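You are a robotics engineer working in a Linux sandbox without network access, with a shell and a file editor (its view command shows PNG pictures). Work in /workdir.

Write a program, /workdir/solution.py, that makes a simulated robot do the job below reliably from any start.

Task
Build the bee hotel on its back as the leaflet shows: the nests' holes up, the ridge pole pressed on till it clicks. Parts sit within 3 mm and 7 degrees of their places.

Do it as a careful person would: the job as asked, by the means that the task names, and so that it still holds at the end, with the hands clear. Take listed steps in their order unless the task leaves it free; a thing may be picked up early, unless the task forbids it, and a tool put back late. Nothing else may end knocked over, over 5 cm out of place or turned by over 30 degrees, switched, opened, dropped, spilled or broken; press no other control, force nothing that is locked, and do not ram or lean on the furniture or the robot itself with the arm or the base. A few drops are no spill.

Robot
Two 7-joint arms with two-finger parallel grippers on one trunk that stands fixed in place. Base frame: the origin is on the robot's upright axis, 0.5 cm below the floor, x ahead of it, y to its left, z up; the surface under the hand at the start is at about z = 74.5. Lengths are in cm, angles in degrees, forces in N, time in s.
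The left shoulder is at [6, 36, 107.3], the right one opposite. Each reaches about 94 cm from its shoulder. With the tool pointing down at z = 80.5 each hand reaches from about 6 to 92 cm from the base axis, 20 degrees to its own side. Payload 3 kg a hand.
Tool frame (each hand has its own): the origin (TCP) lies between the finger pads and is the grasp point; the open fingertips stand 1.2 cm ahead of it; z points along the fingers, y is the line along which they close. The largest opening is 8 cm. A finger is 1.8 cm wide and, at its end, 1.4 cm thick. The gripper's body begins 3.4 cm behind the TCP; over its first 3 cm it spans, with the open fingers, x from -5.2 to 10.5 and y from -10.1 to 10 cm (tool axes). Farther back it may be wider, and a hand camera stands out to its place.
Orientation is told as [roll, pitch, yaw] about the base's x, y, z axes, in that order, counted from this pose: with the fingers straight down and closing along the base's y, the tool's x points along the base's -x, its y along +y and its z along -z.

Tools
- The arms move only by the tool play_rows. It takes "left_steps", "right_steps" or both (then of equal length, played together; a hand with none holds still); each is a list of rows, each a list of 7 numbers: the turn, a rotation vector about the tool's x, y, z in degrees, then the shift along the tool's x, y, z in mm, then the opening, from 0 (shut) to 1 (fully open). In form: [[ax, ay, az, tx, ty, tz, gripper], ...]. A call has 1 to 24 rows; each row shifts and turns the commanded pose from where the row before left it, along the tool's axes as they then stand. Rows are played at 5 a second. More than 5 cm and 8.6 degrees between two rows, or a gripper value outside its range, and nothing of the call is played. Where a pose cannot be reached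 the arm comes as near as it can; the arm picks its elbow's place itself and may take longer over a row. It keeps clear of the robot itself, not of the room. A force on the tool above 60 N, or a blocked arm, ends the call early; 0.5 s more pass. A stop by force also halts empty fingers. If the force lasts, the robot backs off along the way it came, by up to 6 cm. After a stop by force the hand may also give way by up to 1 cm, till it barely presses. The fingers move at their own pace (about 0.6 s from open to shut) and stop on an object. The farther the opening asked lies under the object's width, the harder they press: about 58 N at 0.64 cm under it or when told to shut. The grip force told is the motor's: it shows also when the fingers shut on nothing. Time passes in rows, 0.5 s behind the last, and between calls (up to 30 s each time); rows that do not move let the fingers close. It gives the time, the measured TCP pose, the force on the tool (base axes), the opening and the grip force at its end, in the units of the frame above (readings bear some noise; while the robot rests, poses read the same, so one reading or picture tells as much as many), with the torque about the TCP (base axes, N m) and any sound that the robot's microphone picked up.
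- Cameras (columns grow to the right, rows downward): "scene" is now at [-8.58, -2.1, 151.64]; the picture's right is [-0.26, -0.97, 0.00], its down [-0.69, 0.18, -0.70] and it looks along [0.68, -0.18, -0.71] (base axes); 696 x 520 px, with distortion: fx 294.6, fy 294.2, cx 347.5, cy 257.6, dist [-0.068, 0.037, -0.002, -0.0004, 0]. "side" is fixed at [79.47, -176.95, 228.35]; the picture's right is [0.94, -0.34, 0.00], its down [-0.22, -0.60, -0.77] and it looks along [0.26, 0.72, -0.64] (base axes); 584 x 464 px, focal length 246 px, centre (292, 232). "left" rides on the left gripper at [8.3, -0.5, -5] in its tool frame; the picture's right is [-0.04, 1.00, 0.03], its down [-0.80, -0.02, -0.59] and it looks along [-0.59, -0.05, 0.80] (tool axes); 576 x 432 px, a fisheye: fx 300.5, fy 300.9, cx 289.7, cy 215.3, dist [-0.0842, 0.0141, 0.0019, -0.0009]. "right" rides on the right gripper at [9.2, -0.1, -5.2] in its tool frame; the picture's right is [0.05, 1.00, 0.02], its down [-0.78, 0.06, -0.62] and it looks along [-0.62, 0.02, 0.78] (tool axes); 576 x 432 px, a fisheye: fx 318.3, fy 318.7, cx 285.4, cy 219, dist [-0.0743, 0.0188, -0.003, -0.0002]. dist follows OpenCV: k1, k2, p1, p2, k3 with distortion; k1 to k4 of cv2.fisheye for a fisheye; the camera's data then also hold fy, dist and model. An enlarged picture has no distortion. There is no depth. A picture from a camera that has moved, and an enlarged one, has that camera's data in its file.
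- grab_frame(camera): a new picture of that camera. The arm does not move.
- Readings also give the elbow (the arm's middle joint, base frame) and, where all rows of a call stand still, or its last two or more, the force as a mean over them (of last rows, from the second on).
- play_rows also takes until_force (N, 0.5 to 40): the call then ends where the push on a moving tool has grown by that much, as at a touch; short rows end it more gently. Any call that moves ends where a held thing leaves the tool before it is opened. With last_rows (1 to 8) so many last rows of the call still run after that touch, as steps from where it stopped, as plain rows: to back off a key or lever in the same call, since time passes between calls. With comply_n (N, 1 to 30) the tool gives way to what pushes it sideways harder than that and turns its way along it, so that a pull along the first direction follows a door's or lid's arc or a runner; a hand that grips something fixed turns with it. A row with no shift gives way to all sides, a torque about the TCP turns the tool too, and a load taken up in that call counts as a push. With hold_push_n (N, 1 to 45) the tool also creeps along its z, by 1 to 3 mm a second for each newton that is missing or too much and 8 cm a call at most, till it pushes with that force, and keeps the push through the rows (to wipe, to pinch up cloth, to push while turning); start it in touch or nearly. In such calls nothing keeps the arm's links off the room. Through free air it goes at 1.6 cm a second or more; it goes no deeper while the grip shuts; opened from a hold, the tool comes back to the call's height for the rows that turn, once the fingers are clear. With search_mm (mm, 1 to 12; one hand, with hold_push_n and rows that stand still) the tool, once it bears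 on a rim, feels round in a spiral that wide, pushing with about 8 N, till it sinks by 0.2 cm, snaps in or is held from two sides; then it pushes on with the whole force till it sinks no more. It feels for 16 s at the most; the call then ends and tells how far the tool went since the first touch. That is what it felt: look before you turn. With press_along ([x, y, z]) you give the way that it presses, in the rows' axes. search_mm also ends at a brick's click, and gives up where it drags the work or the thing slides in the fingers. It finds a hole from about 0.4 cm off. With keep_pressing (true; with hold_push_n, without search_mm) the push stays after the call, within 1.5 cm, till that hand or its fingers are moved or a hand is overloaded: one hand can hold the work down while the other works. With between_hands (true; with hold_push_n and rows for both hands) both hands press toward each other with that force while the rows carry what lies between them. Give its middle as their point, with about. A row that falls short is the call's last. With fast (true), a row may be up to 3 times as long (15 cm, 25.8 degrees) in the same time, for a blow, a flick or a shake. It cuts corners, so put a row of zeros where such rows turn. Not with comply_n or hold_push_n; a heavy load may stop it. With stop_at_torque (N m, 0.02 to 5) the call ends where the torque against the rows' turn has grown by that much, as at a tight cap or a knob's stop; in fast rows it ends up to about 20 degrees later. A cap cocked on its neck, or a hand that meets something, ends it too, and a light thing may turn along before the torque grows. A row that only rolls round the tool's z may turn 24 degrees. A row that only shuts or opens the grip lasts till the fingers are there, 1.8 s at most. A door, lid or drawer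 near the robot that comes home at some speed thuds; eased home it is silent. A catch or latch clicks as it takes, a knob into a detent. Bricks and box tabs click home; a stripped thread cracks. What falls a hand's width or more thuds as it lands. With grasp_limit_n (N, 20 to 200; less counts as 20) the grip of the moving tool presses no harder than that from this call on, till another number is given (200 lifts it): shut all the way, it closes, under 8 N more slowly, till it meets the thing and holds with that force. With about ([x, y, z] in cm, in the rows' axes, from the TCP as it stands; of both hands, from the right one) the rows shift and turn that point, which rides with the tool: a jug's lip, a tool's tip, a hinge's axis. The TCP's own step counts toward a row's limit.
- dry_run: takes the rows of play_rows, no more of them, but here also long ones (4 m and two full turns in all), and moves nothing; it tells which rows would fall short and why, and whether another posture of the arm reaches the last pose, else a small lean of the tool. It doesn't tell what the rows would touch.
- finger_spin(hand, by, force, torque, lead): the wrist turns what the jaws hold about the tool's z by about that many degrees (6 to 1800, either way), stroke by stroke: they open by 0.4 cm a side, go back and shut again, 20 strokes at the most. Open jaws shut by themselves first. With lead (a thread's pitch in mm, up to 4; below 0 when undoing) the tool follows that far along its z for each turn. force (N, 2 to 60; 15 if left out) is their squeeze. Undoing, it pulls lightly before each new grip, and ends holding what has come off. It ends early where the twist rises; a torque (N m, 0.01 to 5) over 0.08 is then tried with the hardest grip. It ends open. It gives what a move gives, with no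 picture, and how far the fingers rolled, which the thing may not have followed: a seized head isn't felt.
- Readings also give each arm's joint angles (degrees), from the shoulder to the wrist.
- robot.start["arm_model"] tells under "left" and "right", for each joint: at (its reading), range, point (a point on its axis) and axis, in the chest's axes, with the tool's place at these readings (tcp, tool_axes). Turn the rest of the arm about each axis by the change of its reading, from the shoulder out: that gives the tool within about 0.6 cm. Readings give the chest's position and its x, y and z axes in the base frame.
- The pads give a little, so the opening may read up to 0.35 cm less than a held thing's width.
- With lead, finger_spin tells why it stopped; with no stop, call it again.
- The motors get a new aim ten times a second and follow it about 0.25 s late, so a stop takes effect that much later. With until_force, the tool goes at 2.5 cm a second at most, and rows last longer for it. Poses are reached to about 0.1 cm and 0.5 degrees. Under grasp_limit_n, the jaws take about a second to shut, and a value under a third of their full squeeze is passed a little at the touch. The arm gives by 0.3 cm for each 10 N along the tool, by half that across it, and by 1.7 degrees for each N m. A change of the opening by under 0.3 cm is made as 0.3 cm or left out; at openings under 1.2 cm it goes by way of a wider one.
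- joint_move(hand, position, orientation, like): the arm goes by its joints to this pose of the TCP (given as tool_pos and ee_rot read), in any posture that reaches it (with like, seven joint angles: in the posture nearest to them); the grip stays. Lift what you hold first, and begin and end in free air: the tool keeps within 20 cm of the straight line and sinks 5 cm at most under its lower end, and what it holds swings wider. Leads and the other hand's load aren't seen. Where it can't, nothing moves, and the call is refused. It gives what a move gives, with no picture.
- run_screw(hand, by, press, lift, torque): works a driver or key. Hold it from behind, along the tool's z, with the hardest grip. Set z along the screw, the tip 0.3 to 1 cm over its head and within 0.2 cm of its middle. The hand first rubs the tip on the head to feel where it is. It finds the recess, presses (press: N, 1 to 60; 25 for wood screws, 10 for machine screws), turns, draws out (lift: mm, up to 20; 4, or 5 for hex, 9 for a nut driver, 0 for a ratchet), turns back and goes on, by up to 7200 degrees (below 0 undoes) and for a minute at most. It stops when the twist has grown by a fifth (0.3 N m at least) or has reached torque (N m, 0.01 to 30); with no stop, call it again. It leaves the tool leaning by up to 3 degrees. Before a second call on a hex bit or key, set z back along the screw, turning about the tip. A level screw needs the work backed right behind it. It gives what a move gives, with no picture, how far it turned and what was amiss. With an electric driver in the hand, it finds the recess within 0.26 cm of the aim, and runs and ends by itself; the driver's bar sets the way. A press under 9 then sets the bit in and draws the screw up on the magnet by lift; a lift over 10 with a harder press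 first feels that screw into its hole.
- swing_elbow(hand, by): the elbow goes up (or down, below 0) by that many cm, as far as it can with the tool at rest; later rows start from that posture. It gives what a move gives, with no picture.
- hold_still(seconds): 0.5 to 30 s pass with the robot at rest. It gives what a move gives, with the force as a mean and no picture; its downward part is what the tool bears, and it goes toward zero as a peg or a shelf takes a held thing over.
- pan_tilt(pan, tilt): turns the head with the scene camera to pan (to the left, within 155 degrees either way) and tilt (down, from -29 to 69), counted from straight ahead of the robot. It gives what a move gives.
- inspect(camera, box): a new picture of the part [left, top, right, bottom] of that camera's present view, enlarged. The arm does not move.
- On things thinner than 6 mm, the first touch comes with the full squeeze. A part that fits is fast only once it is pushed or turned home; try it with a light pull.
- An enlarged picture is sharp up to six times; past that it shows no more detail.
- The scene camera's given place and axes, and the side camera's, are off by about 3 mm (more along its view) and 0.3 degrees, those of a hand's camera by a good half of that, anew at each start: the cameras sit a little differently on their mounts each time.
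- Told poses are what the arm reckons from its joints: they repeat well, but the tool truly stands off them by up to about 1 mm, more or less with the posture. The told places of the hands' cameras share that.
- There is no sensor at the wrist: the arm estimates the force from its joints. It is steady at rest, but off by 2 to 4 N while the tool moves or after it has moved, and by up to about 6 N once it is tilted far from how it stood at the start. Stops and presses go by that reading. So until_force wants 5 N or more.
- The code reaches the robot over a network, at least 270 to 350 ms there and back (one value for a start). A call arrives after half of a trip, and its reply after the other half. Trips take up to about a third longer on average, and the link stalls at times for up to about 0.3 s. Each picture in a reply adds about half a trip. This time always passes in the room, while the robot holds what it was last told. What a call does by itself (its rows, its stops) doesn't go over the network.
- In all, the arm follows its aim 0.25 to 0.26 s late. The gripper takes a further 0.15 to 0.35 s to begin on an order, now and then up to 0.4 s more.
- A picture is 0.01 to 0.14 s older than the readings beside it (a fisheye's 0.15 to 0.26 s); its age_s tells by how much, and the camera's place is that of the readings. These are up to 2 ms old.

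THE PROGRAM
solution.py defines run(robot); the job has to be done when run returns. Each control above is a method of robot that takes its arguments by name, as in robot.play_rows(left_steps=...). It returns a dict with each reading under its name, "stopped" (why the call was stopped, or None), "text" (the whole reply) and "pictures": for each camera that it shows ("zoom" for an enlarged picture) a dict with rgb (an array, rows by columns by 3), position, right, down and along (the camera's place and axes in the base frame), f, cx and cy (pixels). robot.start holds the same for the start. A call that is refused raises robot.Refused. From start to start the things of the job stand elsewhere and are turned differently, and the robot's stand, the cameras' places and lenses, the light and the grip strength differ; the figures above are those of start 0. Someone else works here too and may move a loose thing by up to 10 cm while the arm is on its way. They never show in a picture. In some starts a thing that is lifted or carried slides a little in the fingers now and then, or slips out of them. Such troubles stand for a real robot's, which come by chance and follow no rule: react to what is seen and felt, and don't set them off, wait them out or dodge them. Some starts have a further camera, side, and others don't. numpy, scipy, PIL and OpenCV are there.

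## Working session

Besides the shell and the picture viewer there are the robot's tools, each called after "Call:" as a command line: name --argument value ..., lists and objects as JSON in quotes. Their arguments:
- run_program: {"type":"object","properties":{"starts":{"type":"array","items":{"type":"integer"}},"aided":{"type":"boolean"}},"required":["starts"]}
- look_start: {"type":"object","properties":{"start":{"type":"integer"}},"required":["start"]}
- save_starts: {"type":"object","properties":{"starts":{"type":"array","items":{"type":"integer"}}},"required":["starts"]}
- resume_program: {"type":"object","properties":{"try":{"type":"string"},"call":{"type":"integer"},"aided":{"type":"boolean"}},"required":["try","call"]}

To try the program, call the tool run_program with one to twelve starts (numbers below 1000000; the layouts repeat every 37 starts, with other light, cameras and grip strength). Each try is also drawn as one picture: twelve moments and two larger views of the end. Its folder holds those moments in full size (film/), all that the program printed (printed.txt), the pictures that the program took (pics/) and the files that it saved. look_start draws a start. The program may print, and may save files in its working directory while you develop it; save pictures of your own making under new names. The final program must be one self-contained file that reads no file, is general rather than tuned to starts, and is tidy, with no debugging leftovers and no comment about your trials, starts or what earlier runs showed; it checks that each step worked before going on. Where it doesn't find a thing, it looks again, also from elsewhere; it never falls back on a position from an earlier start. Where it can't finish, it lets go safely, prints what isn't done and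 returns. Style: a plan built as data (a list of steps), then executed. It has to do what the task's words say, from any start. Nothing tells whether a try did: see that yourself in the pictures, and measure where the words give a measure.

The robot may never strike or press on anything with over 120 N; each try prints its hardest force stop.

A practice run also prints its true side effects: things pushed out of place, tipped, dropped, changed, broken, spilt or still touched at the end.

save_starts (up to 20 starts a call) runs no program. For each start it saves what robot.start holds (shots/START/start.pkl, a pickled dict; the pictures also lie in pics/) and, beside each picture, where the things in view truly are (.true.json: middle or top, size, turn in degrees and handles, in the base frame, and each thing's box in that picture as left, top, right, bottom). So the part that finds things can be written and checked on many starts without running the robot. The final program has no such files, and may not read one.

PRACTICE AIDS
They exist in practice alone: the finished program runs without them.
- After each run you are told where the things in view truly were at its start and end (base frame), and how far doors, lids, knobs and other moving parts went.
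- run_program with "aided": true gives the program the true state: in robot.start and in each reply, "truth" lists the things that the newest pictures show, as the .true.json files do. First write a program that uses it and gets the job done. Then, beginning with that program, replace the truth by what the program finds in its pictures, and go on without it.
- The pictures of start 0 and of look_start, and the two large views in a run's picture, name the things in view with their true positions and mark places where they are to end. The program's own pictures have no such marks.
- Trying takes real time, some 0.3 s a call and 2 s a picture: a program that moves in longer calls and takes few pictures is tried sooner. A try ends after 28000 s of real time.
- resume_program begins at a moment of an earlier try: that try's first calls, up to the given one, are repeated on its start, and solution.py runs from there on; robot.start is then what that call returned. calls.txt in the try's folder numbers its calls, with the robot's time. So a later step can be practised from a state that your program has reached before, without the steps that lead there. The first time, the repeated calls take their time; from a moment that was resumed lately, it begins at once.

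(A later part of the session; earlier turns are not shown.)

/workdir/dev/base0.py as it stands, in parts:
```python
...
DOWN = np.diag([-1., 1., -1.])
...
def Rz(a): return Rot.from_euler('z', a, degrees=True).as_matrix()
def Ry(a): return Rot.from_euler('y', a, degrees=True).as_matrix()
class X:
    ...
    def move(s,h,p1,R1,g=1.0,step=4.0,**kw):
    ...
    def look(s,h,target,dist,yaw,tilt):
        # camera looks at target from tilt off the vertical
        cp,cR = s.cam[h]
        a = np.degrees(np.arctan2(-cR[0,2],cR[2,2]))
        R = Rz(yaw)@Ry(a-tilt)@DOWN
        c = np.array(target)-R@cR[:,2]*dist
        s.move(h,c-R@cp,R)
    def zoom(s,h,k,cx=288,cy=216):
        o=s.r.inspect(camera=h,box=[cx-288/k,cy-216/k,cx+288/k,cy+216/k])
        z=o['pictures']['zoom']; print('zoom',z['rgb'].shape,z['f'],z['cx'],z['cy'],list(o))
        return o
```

```bash
cd /workdir; ls -R runs | head -60; cut -c1-260 runs/003_start0/printed.txt; cat runs/003_start0/calls.txt | cut -c1-200
```

```text
runs:
003_start0

runs/003_start0:
calls.txt
film
film.png
pics
printed.txt
solution.py

runs/003_start0/film:
00_0s.png
01_0s.png
02_5s.png
03_5s.png
04_10s.png
05_10s.png
06_17s.png
07_17s.png
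08_23s.png
09_23s.png
10_26s.png
11_26s.png

runs/003_start0/pics:
000_left.json
000_left.png
000_right.json
000_right.png
000_scene.json
000_scene.png
000_side.json
000_side.png
004_right.json
004_right.png
005_zoom.json
005_zoom.png
006_zoom.json
006_zoom.png
008_right.json
008_right.png
009_zoom.json
009_zoom.png
012_zoom.json
012_zoom.png
016_zoom.json
016_zoom.png
018_zoom.json
018_zoom.png
021_zoom.json
021_zoom.png
023_zoom.json
023_zoom.png
['Refused', 'start']
[{'name': 'bee hotel shell', 'centre': [64.6, -27.9, 77.4], 'size': [21.9, 23.4, 5.8], 'yaw': 100.0, 'tilt': 0, 'foot_top_z': [74.5, 80.3]}, {'name': 'slotted divider', 'centre': [50.2, 2.4, 77.5], 'size': [14.6, 0.6, 4.4], 'yaw': 69.0, 'tilt': 0, 'foot_top_z'
move left [ 50.  35. 105.] err [-0.04  0.02 -0.01] [ 0.2 -0.1  0. ] None 2.7 [-2.4, -2.4, -0.3] []
t: 2.7
left_tool_pos: [49.96, 35.02, 104.99]
left_ee_rot: [-0.2, -0.1, 0.0]
left_force: [-2.4, -2.4, -0.3]
left_torque: [0.18, -0.32, -0.04]
left_opening: 8.01
left_grasp_force: 0.1
left_joint angles: [9.1, -17.4, -7.6, 140.6, -2.5, 56.6, 3.2]
left_elbow: [4.5, 37.29, 139.9]
right_tool_pos: [41.19, -32.57, 106.78]
right_ee_rot: [0.0, 0.0, 0.0]
right_force: [0.1, 0.4, 0.6]
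right_torque: [0.02, 0.0, 0.02]
right_opening: 8.01
right_grasp_force: 0.0
right_joint angles: [0.7, -35.0, 4.6, 152.4, 3.0, 62.5, 3.0]
right_elbow: [-5.41, -35.5, 137.91]
left joints allow a turn about the tool's z of: [250.0, -120.0]
chest position: [0.01, -0.03, 107.29]
chest axes: [[1.0, 0.0, -0.0001], [0.0, 1.0, 0.0001], [0.0001, -0.0001, 1.0]]
head pan, tilt: [-15.0, 45.5]
move right [ 70. -25. 108.] err [-0.11  0.07  0.03] [-0.05  0.3   0.09] None 5.2 [-1.7, 0.7, 1.1] []
taken
['stopped', 'text', 'taken', 'truth', 'pictures']
zoom (576, 576, 3) 549.3 281.6 294.5 ['stopped', 'text', '1.73 times; it has an f, cx and cy of its own', 'truth', 'pictures']
1.73 times; it has an f, cx and cy of its own
zoom (576, 576, 3) 274.1 282.1 293.2 ['stopped', 'text', '0.86 times; it has an f, cx and cy of its own', 'truth', 'pictures']
move right [ 66.74 -28.29  98.48] err [ 0.1  -0.11 -0.1 ] [-0.04 -0.21 -0.08] None 9.4 [0.7, -0.8, -0.2] []
zoom (576, 576, 3) 398.4 282.1 293.6 ['stopped', 'text', '1.25 times; it has an f, cx and cy of its own', 'truth', 'pictures']
move right [ 51.66 -28.32  96.48] err [ 0.06 -0.01  0.02] [ 0.21 -0.21  0.1 ] None 12.4 [0.1, 1.1, -0.8] []
zoom (576, 576, 3) 549.3 281.6 294.5 ['stopped', 'text', '1.73 times; it has an f, cx and cy of its own', 'truth', 'pictures']
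move right [ 45. -45. 105.] err [-0.05 -0.02  0.1 ] [-0.2  0.1 -0.2] None 15.0 [0.0, 0.9, 0.9] []
move left [44.1   6.79 96.96] err [-0.02 -0.04 -0.02] [-0.13 -0.14 -0.2 ] None 17.4 [-0.8, -0.3, -2.2] []
zoom (576, 576, 3) 677.1 292.7 285.8 ['stopped', 'text', '2.25 times; it has an f, cx and cy of its own', 'truth', 'pictures']
move left [51.35 23.61 95.55] err [0.09 0.06 0.03] [0.34 0.06 0.3 ] None 19.8 [-1.4, -1.0, -1.3] []
zoom (576, 576, 3) 839.9 293.3 285.8 ['stopped', 'text', '2.80 times; it has an f, cx and cy of its own', 'truth', 'pictures']
move left [65.31 15.88 98.98] err [ 0.02 -0.04 -0.09] [-0.08  0.16 -0.16] None 22.5 [-1.9, -0.4, -3.4] []
zoom (576, 576, 3) 839.9 293.3 285.8 ['stopped', 'text', '2.80 times; it has an f, cx and cy of its own', 'truth', 'pictures']
move left [65.83 -4.11 94.36] err [0.04 0.08 0.04] [ 0.3  -0.14  0.  ] None 25.4 [-1.6, -0.3, -2.2] []
zoom (576, 576, 3) 1156.3 294.8 284.7 ['stopped', 'text', '3.85 times; it has an f, cx and cy of its own', 'truth', 'pictures']
[{'name': 'bee hotel shell', 'centre': [64.6, -27.9, 77.4], 'size': [21.9, 23.4, 5.8], 'yaw': 100.0, 'tilt': 0, 'foot_top_z': [74.5, 80.3]}, {'name': 'slotted divider', 'centre': [50.2, 2.4, 77.5], 'size': [14.6, 0.6, 4.4], 'yaw': 69.0, 'tilt': 0, 'foot_top_z'
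1 2.7 s play_rows
2 5.2 s play_rows
3 5.5 s grab_frame
4 6.0 s inspect
5 6.5 s inspect
6 9.4 s play_rows
7 9.9 s grab_frame
8 10.4 s inspect
9 12.4 s play_rows
10 12.8 s inspect
11 15.0 s play_rows
12 17.4 s play_rows
13 17.7 s inspect
14 19.8 s play_rows
15 20.1 s inspect
16 22.5 s play_rows
17 22.8 s inspect
18 25.4 s play_rows
19 25.7 s inspect
```

```bash
cd /workdir; cat > dev/mont.py <<'EOF'
import sys
from PIL import Image, ImageDraw
def mont(files,out,cols=3,size=None,label=True):
    ims=[Image.open(f).convert('RGB') if isinstance(f,str) else Image.fromarray(f) for f in files]
    if size: ims=[im.resize((size,int(size*im.size[1]/im.size[0])),Image.LANCZOS) for im in ims]
    W=max(i.size[0] for i in ims);H=max(i.size[1] for i in ims)
    m=Image.new('RGB',(W*min(cols,len(ims)),H*((len(ims)+cols-1)//cols)))
    d=ImageDraw.Draw(m)
    for i,im in enumerate(ims):
        m.paste(im,((i%cols)*W,(i//cols)*H))
        if label and isinstance(files[i],str): d.text(((i%cols)*W+3,(i//cols)*H+3),files[i].replace('runs/','').replace('pics/','')[-34:],fill=(0,255,255))
    m.save(out)
if __name__=='__main__':
    mont(sys.argv[3:],'/workdir/pics/m.png',int(sys.argv[1]),int(sys.argv[2]))
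EOF
cd runs/003_start0/pics; cat 005_zoom.json; echo; cat 004_right.json; python3 /workdir/dev/mont.py 3 0 004_right.png 005_zoom.png 009_zoom.png 012_zoom.png 016_zoom.png 018_zoom.png 021_zoom.png 023_zoom.png 008_right.png
```

```text
{"position": [59.77, -22.36, 107.96], "right": [0.2224, 0.974, -0.0422], "down": [0.366, -0.0434, 0.9296], "along": [0.9037, -0.2222, -0.3661], "f": 549.3, "cx": 281.6, "cy": 294.5, "age_s": 0.17}
{"position": [59.73, -22.35, 107.93], "right": [0.2222, 0.9741, -0.0424], "down": [0.3662, -0.0431, 0.9296], "along": [0.9037, -0.2219, -0.3662], "f": 318.3, "cx": 285.4, "cy": 219.0, "fy": 318.7, "dist": [-0.0743, 0.0188, -0.003, -0.0002], "model": "fisheye", "age_s": 0.194}
```

View /workdir/pics/m.png

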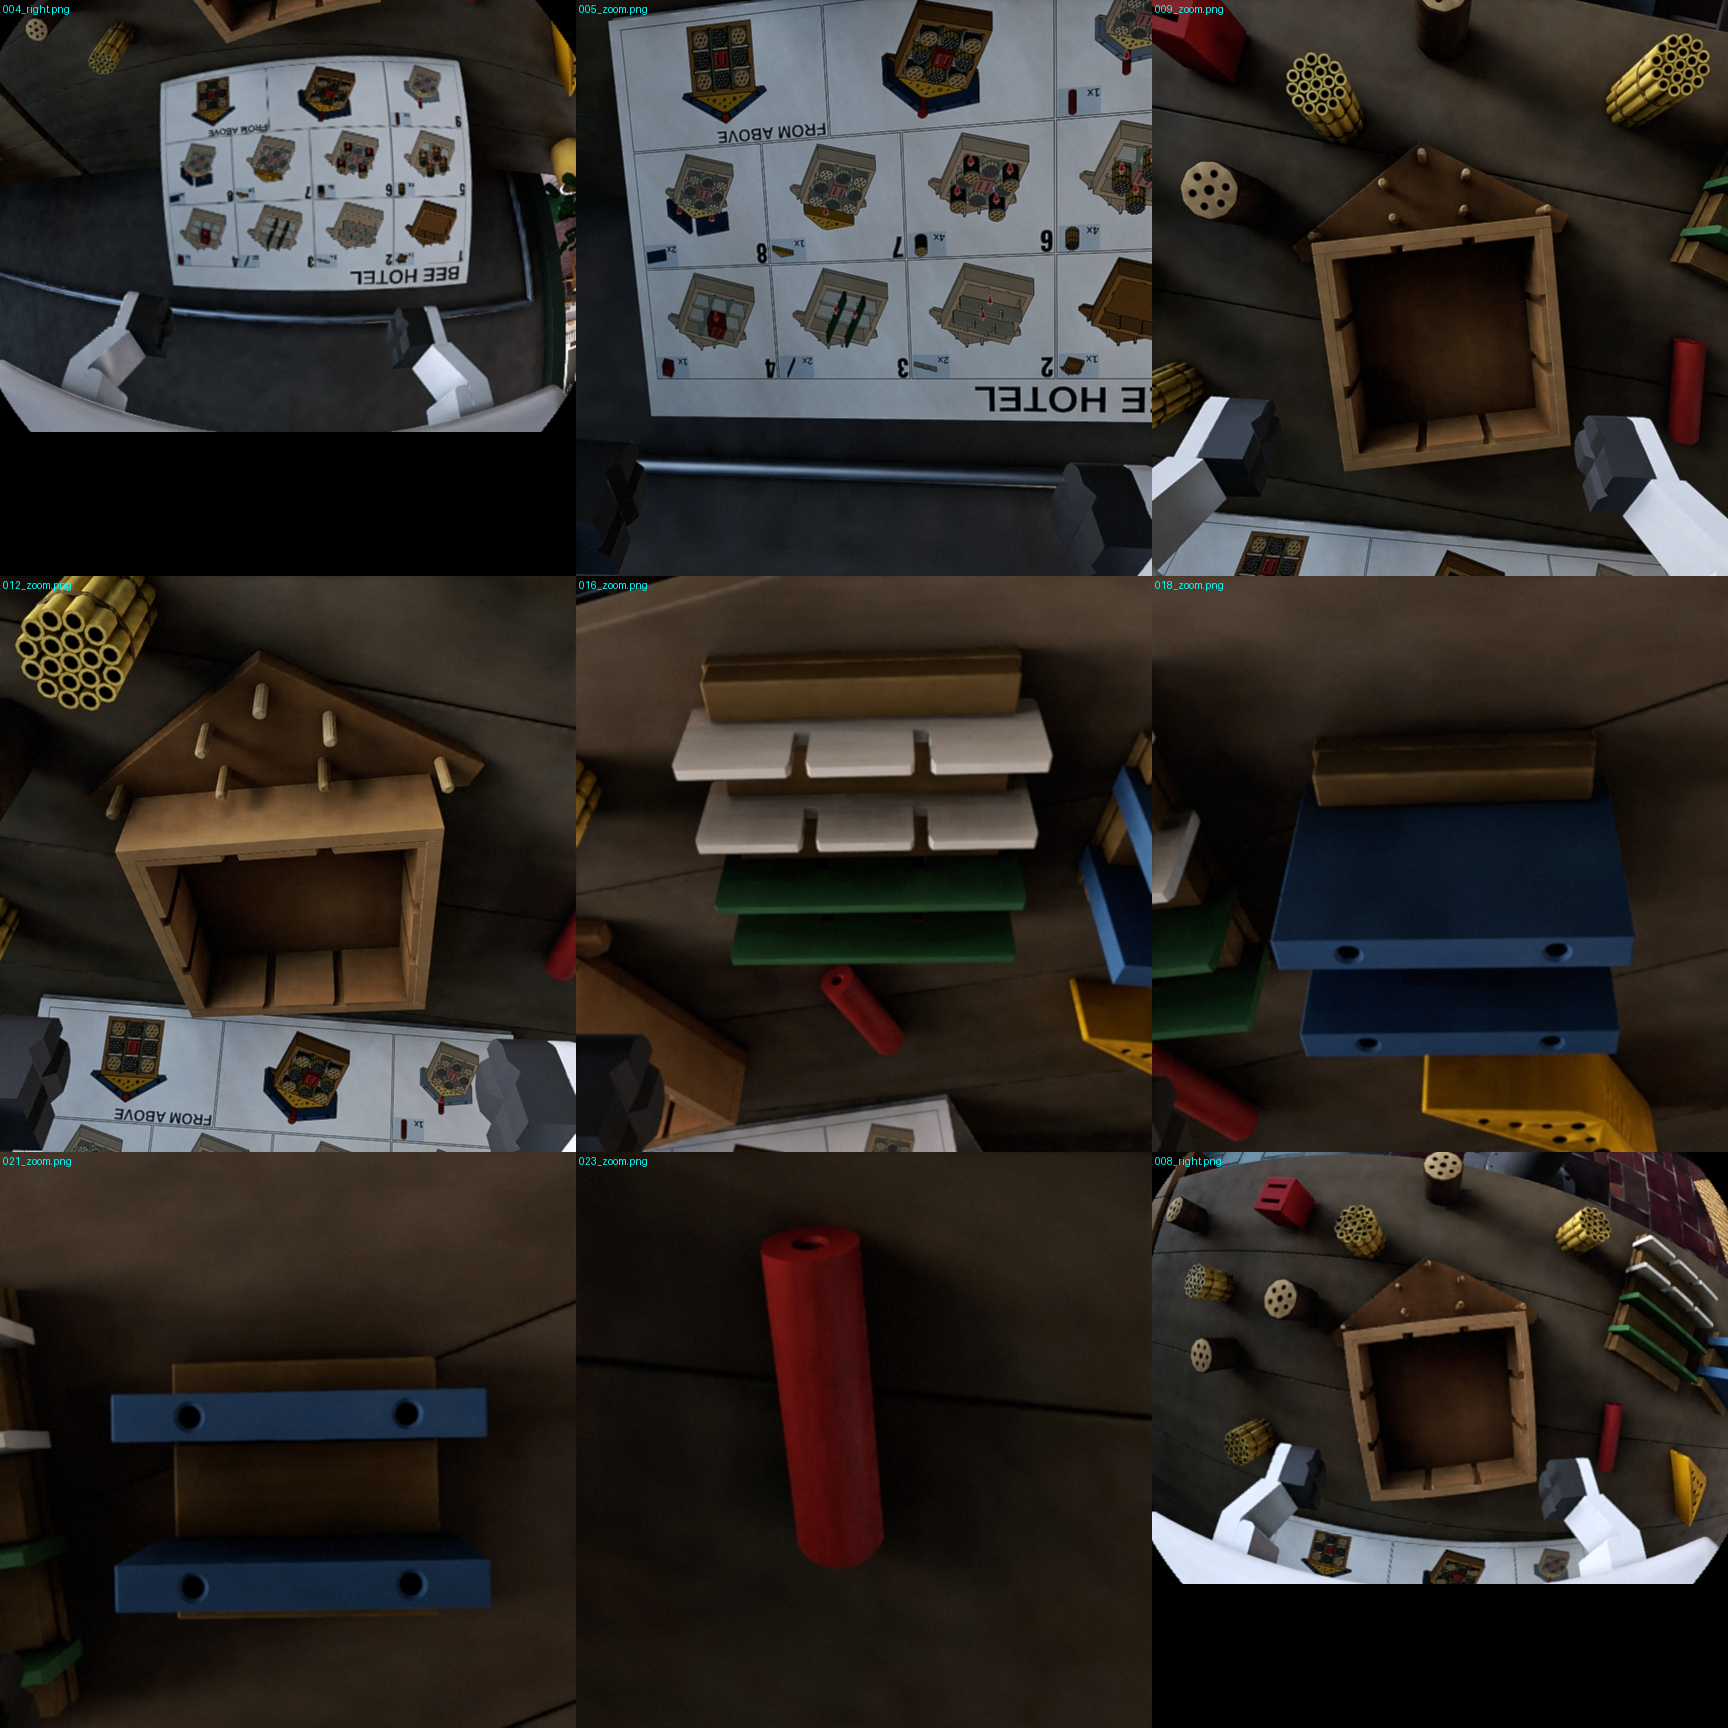

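```bash
cd /workdir; cat dev/base0.py > solution.py; cat >> solution.py <<'EOF'
def run(robot):
    x=X(robot)
    x.move('left',[50,35,105],DOWN)
    x.move('right',[70,-25,108],Rz(-15)@Ry(-30)@DOWN)
    for (u,v,r) in [(432,230,42),(358,232,44),(280,232,44),(203,232,42),(437,165,44),(355,165,46),(270,165,44),(197,168,42),(428,92,44),(328,92,60),(215,100,58)]:
        robot.inspect(camera='right',box=[u-r,v-r,u+r,v+r])
    def z(h,r,u=288,v=216): robot.inspect(camera=h,box=[u-r,v-r,u+r,v+r])
    for yaw,tilt in ((10,0),(10,35),(60,30),(-50,30)):
        x.look('right',[64.6,-27.9,78],30,yaw,tilt); z('right',120)
    x.look('right',[67,-27.5,80],18,10,0); z('right',140)
    x.look('right',[55,-29.5,77],18,10,0); z('right',150)
    for t in ([51.3,-36.5,81],[58.3,-43.3,81],[46.7,-46.2,81]):
        x.look('right',t,20,0,0); z('right',48)
        x.look('right',np.array(t)-[0,0,3],24,0,45); z('right',56)
    x.move('right',[45,-45,105],DOWN)
    for yaw,tilt in ((0,0),(-60,40)):
        x.look('left',[80.1,11.7,78],24,yaw,tilt); z('left',100)
    x.look('left',[52,2,78],24,-21,0); z('left',100)
    x.look('left',[54,1,78],30,-21,60); z('left',90)
    x.look('left',[56,0,78],26,-111,35); z('left',110)
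    x.look('left',[62,16,78],26,-119,35); z('left',100)
    x.look('left',[72,-6,76],22,-90,0); z('left',70)
    x.look('left',[72,-6,76],24,-170,25); z('left',70)
    x.look('left',[61,-2,77],26,-201,40); z('left',100)
EOF
```

```text
(no output)
```

Call:
run_program --starts '[0]'

```text
start 0: the program ran to its end; ended at 73 s after 56 calls; force stops 0; side effects: none; picture: runs/004_start0/film.png
truly, at the start (base frame, cm): bee hotel shell middle [64.6, -27.9, 77.4], turned 100.0 degrees; slotted divider middle [50.2, 2.4, 77.5], turned 69.0 degrees; slotted divider middle [54.0, 1.0, 77.5], turned 69.0 degrees; slotted divider middle [57.8, -0.5, 77.5], turned 69.0 degrees; slotted divider middle [61.5, -1.9, 77.5], turned 69.0 degrees; drilled log middle [44.5, -64.5, 77.7], turned -57.0 degrees; cane bundle middle [48.8, -13.3, 77.7], turned -7.0 degrees; drilled log middle [44.6, -28.7, 77.7], turned -12.0 degrees; cane bundle middle [73.8, -49.2, 77.7], turned -16.0 degrees; slotted nest block middle [46.7, -46.2, 77.7], turned -14.0 degrees; cane bundle middle [51.3, -36.5, 77.7], turned -16.0 degrees; drilled log middle [58.3, -43.3, 77.7], turned -16.0 degrees; cane bundle middle [55.5, -56.2, 77.7], turned 17.0 degrees; drilled log middle [64.0, -54.0, 77.7], turned -37.0 degrees; gable block middle [80.1, 11.7, 76.7], turned 29.0 degrees; roof board middle [60.9, 16.7, 79.1], turned -119.0 degrees
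truly, at the end (base frame, cm): bee hotel shell middle [64.6, -27.9, 77.4], turned 100.0 degrees; slotted divider middle [50.2, 2.4, 77.5], turned 69.0 degrees; slotted divider middle [54.0, 1.0, 77.5], turned 69.0 degrees; slotted divider middle [57.8, -0.5, 77.5], turned 69.0 degrees; slotted divider middle [61.5, -1.9, 77.5], turned 69.0 degrees; drilled log middle [44.5, -64.5, 77.7], turned -57.0 degrees; cane bundle middle [48.8, -13.3, 77.7], turned -7.0 degrees; drilled log middle [44.6, -28.7, 77.7], turned -12.0 degrees; cane bundle middle [73.8, -49.2, 77.7], turned -16.0 degrees; slotted nest block middle [46.7, -46.2, 77.7], turned -14.0 degrees; cane bundle middle [51.3, -36.5, 77.7], turned -16.0 degrees; drilled log middle [58.3, -43.3, 77.7], turned -16.0 degrees; cane bundle middle [55.5, -56.2, 77.7], turned 17.0 degrees; drilled log middle [64.0, -54.0, 77.7], turned -37.0 degrees; gable block middle [80.1, 11.7, 76.7], turned 29.0 degrees; roof board middle [60.9, 16.7, 79.1], turned -119.0 degrees
2 0.02 0.01] [ 0.2 -0.1  0. ] None 2.7 [-2.6, -2.1, -1.3] []
move right [ 70. -25. 108.] err [ 0.04  0.05 -0.02] [ 0.1   0.1  -0.17] None 5.4 [-1.9, 0.5, 0.8] []
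move right [ 68.53 -27.6   98.21] err [0.   0.01 0.06] [-0.18 -0.31 -0.16] None 13.9 [0.5, -1.2, 1.3] []
move right [ 56.41 -29.74  96.8 ] err [-0.09 -0.03  0.02] [0.09 0.09 0.1 ] None 16.5 [0.1, -0.3, 0.3] []
move right [ 61.58 -33.91  97.46] err [0.06 0.05 0.06] [-0.19  0.09 -0.1 ] None 19.2 [0.0, 0.0, 0.0] []
move right [ 59.99 -23.01  97.46] err [ 0.04  0.03 -0.  ] [-0.01 -0.31  0.1 ] None 23.3 [0.1, -0.5, 0.4] []
move right [ 70.89 -27.01  88.21] err [-0.11 -0.01 -0.06] [-0.38 -0.21 -0.16] None 26.6 [-0.9, 0.2, 0.9] []
move right [ 58.89 -29.01  85.21] err [0.03 0.01 0.07] [ 0.19 -0.01 -0.23] None 28.7 [0.0, -1.1, 1.9] []
move right [ 55.22 -36.73  91.21] err [ 0.06  0.01 -0.05] [ 0.08 -0.01  0.16] None 30.7 [0.4, -0.5, -0.4] []
move right [ 44.02 -36.79  90.82] err [ 0.03 -0.03  0.08] [ 0.11 -0.31  0.1 ] None 33.2 [0.3, -1.2, -0.6] []
move right [ 62.22 -43.53  91.21] err [-0.11  0.05 -0.18] [-0.1   0.49  0.  ] None 35.7 [-0.2, -0.9, 0.7] []
move right [ 51.02 -43.59  90.82] err [ 0.01 -0.01 -0.02] [ 0.18 -0.11 -0.2 ] None 38.2 [-0.9, -0.3, 0.1] []
move right [ 50.62 -46.43  91.21] err [0.   0.03 0.03] [-0.14 -0.01 -0.08] None 41.0 [0.8, -0.5, 0.4] []
move right [ 39.42 -46.49  90.82] err [ 0.01 -0.02 -0.02] [-0.12  0.09 -0.2 ] None 43.5 [-0.1, -0.4, 0.4] []
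move right [ 45. -45. 105.] err [0.   0.01 0.07] [ 0.3 -0.1  0.1] None 45.6 [-0.3, 0.0, -0.5] []
move left [83.93 13.41 92.99] err [-9.69  6.19  3.5 ] [ 1.000e-01 -1.064e+01  1.000e-02] None 48.4 [-2.9, 0.4, -2.0] []
move left [78.23 18.36 91.95] err [-0.03 -0.03 -0.01] [-0.09  0.16  0.2 ] None 51.5 [-1.8, 0.2, -1.8] []
move left [56.19  2.22 92.99] err [ 0.08  0.07 -0.02] [ 0.08 -0.34 -0.24] None 54.3 [-1.5, 0.2, -1.5] []
move left [39.53  8.68 91.81] err [-0.08 -0.08  0.21] [ 0.28  0.46 -0.28] None 57.5 [0.1, -1.9, -0.6] []
move left [60.05  5.52 94.12] err [ 0.04 -0.01  0.01] [0.09 0.06 0.3 ] None 61.4 [-3.5, -1.1, -0.9] []
move left [66.78 20.9  94.12] err [-0.02 -0.05 -0.04] [ 0.1  -0.04  0.1 ] None 63.6 [-1.3, -1.9, -2.4] []
move left [73.62 -9.83 88.99] err [-1.77  8.16  1.37] [-2.59 -9.11  7.2 ] None 66.6 [-0.4, -1.0, -1.3] []
move left [75.11 -7.19 91.21] err [-0.05  0.03 -0.03] [ 0.02 -0.04 -0.1 ] None 70.2 [-0.2, -1.1, -2.7] []
move left [67.81 -6.54 92.48] err [0.05 0.04 0.02] [0.21 0.26 0.1 ] None 72.5 [-0.6, -0.4, -2.0] []
```

```bash
cd /workdir/runs/004_start0/pics; python3 -c "
import sys,glob; sys.path.insert(0,'/workdir/dev')
from mont import mont
import numpy as np
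from PIL import Image
F=sorted(glob.glob('*zoom.png')); print(F)
g=lambda f:(255*(np.array(Image.open(f).convert('RGB'))/255.)**0.6).astype('uint8')
mont([g(f)[::-1,::-1].copy() for f in F[:11]],'/workdir/pics/m.png',4,500)
mont([g(f) for f in F[11:23]],'/workdir/pics/m2.png',4,500)
mont([g(f) for f in F[23:]],'/workdir/pics/m3.png',3,576)
"
```

```text
['004_zoom.png', '005_zoom.png', '006_zoom.png', '007_zoom.png', '008_zoom.png', '009_zoom.png', '010_zoom.png', '011_zoom.png', '012_zoom.png', '013_zoom.png', '014_zoom.png', '017_zoom.png', '020_zoom.png', '022_zoom.png', '025_zoom.png', '027_zoom.png', '030_zoom.png', '032_zoom.png', '034_zoom.png', '037_zoom.png', '039_zoom.png', '042_zoom.png', '044_zoom.png', '048_zoom.png', '050_zoom.png', '053_zoom.png', '055_zoom.png', '058_zoom.png', '060_zoom.png', '063_zoom.png', '065_zoom.png', '068_zoom.png']
```

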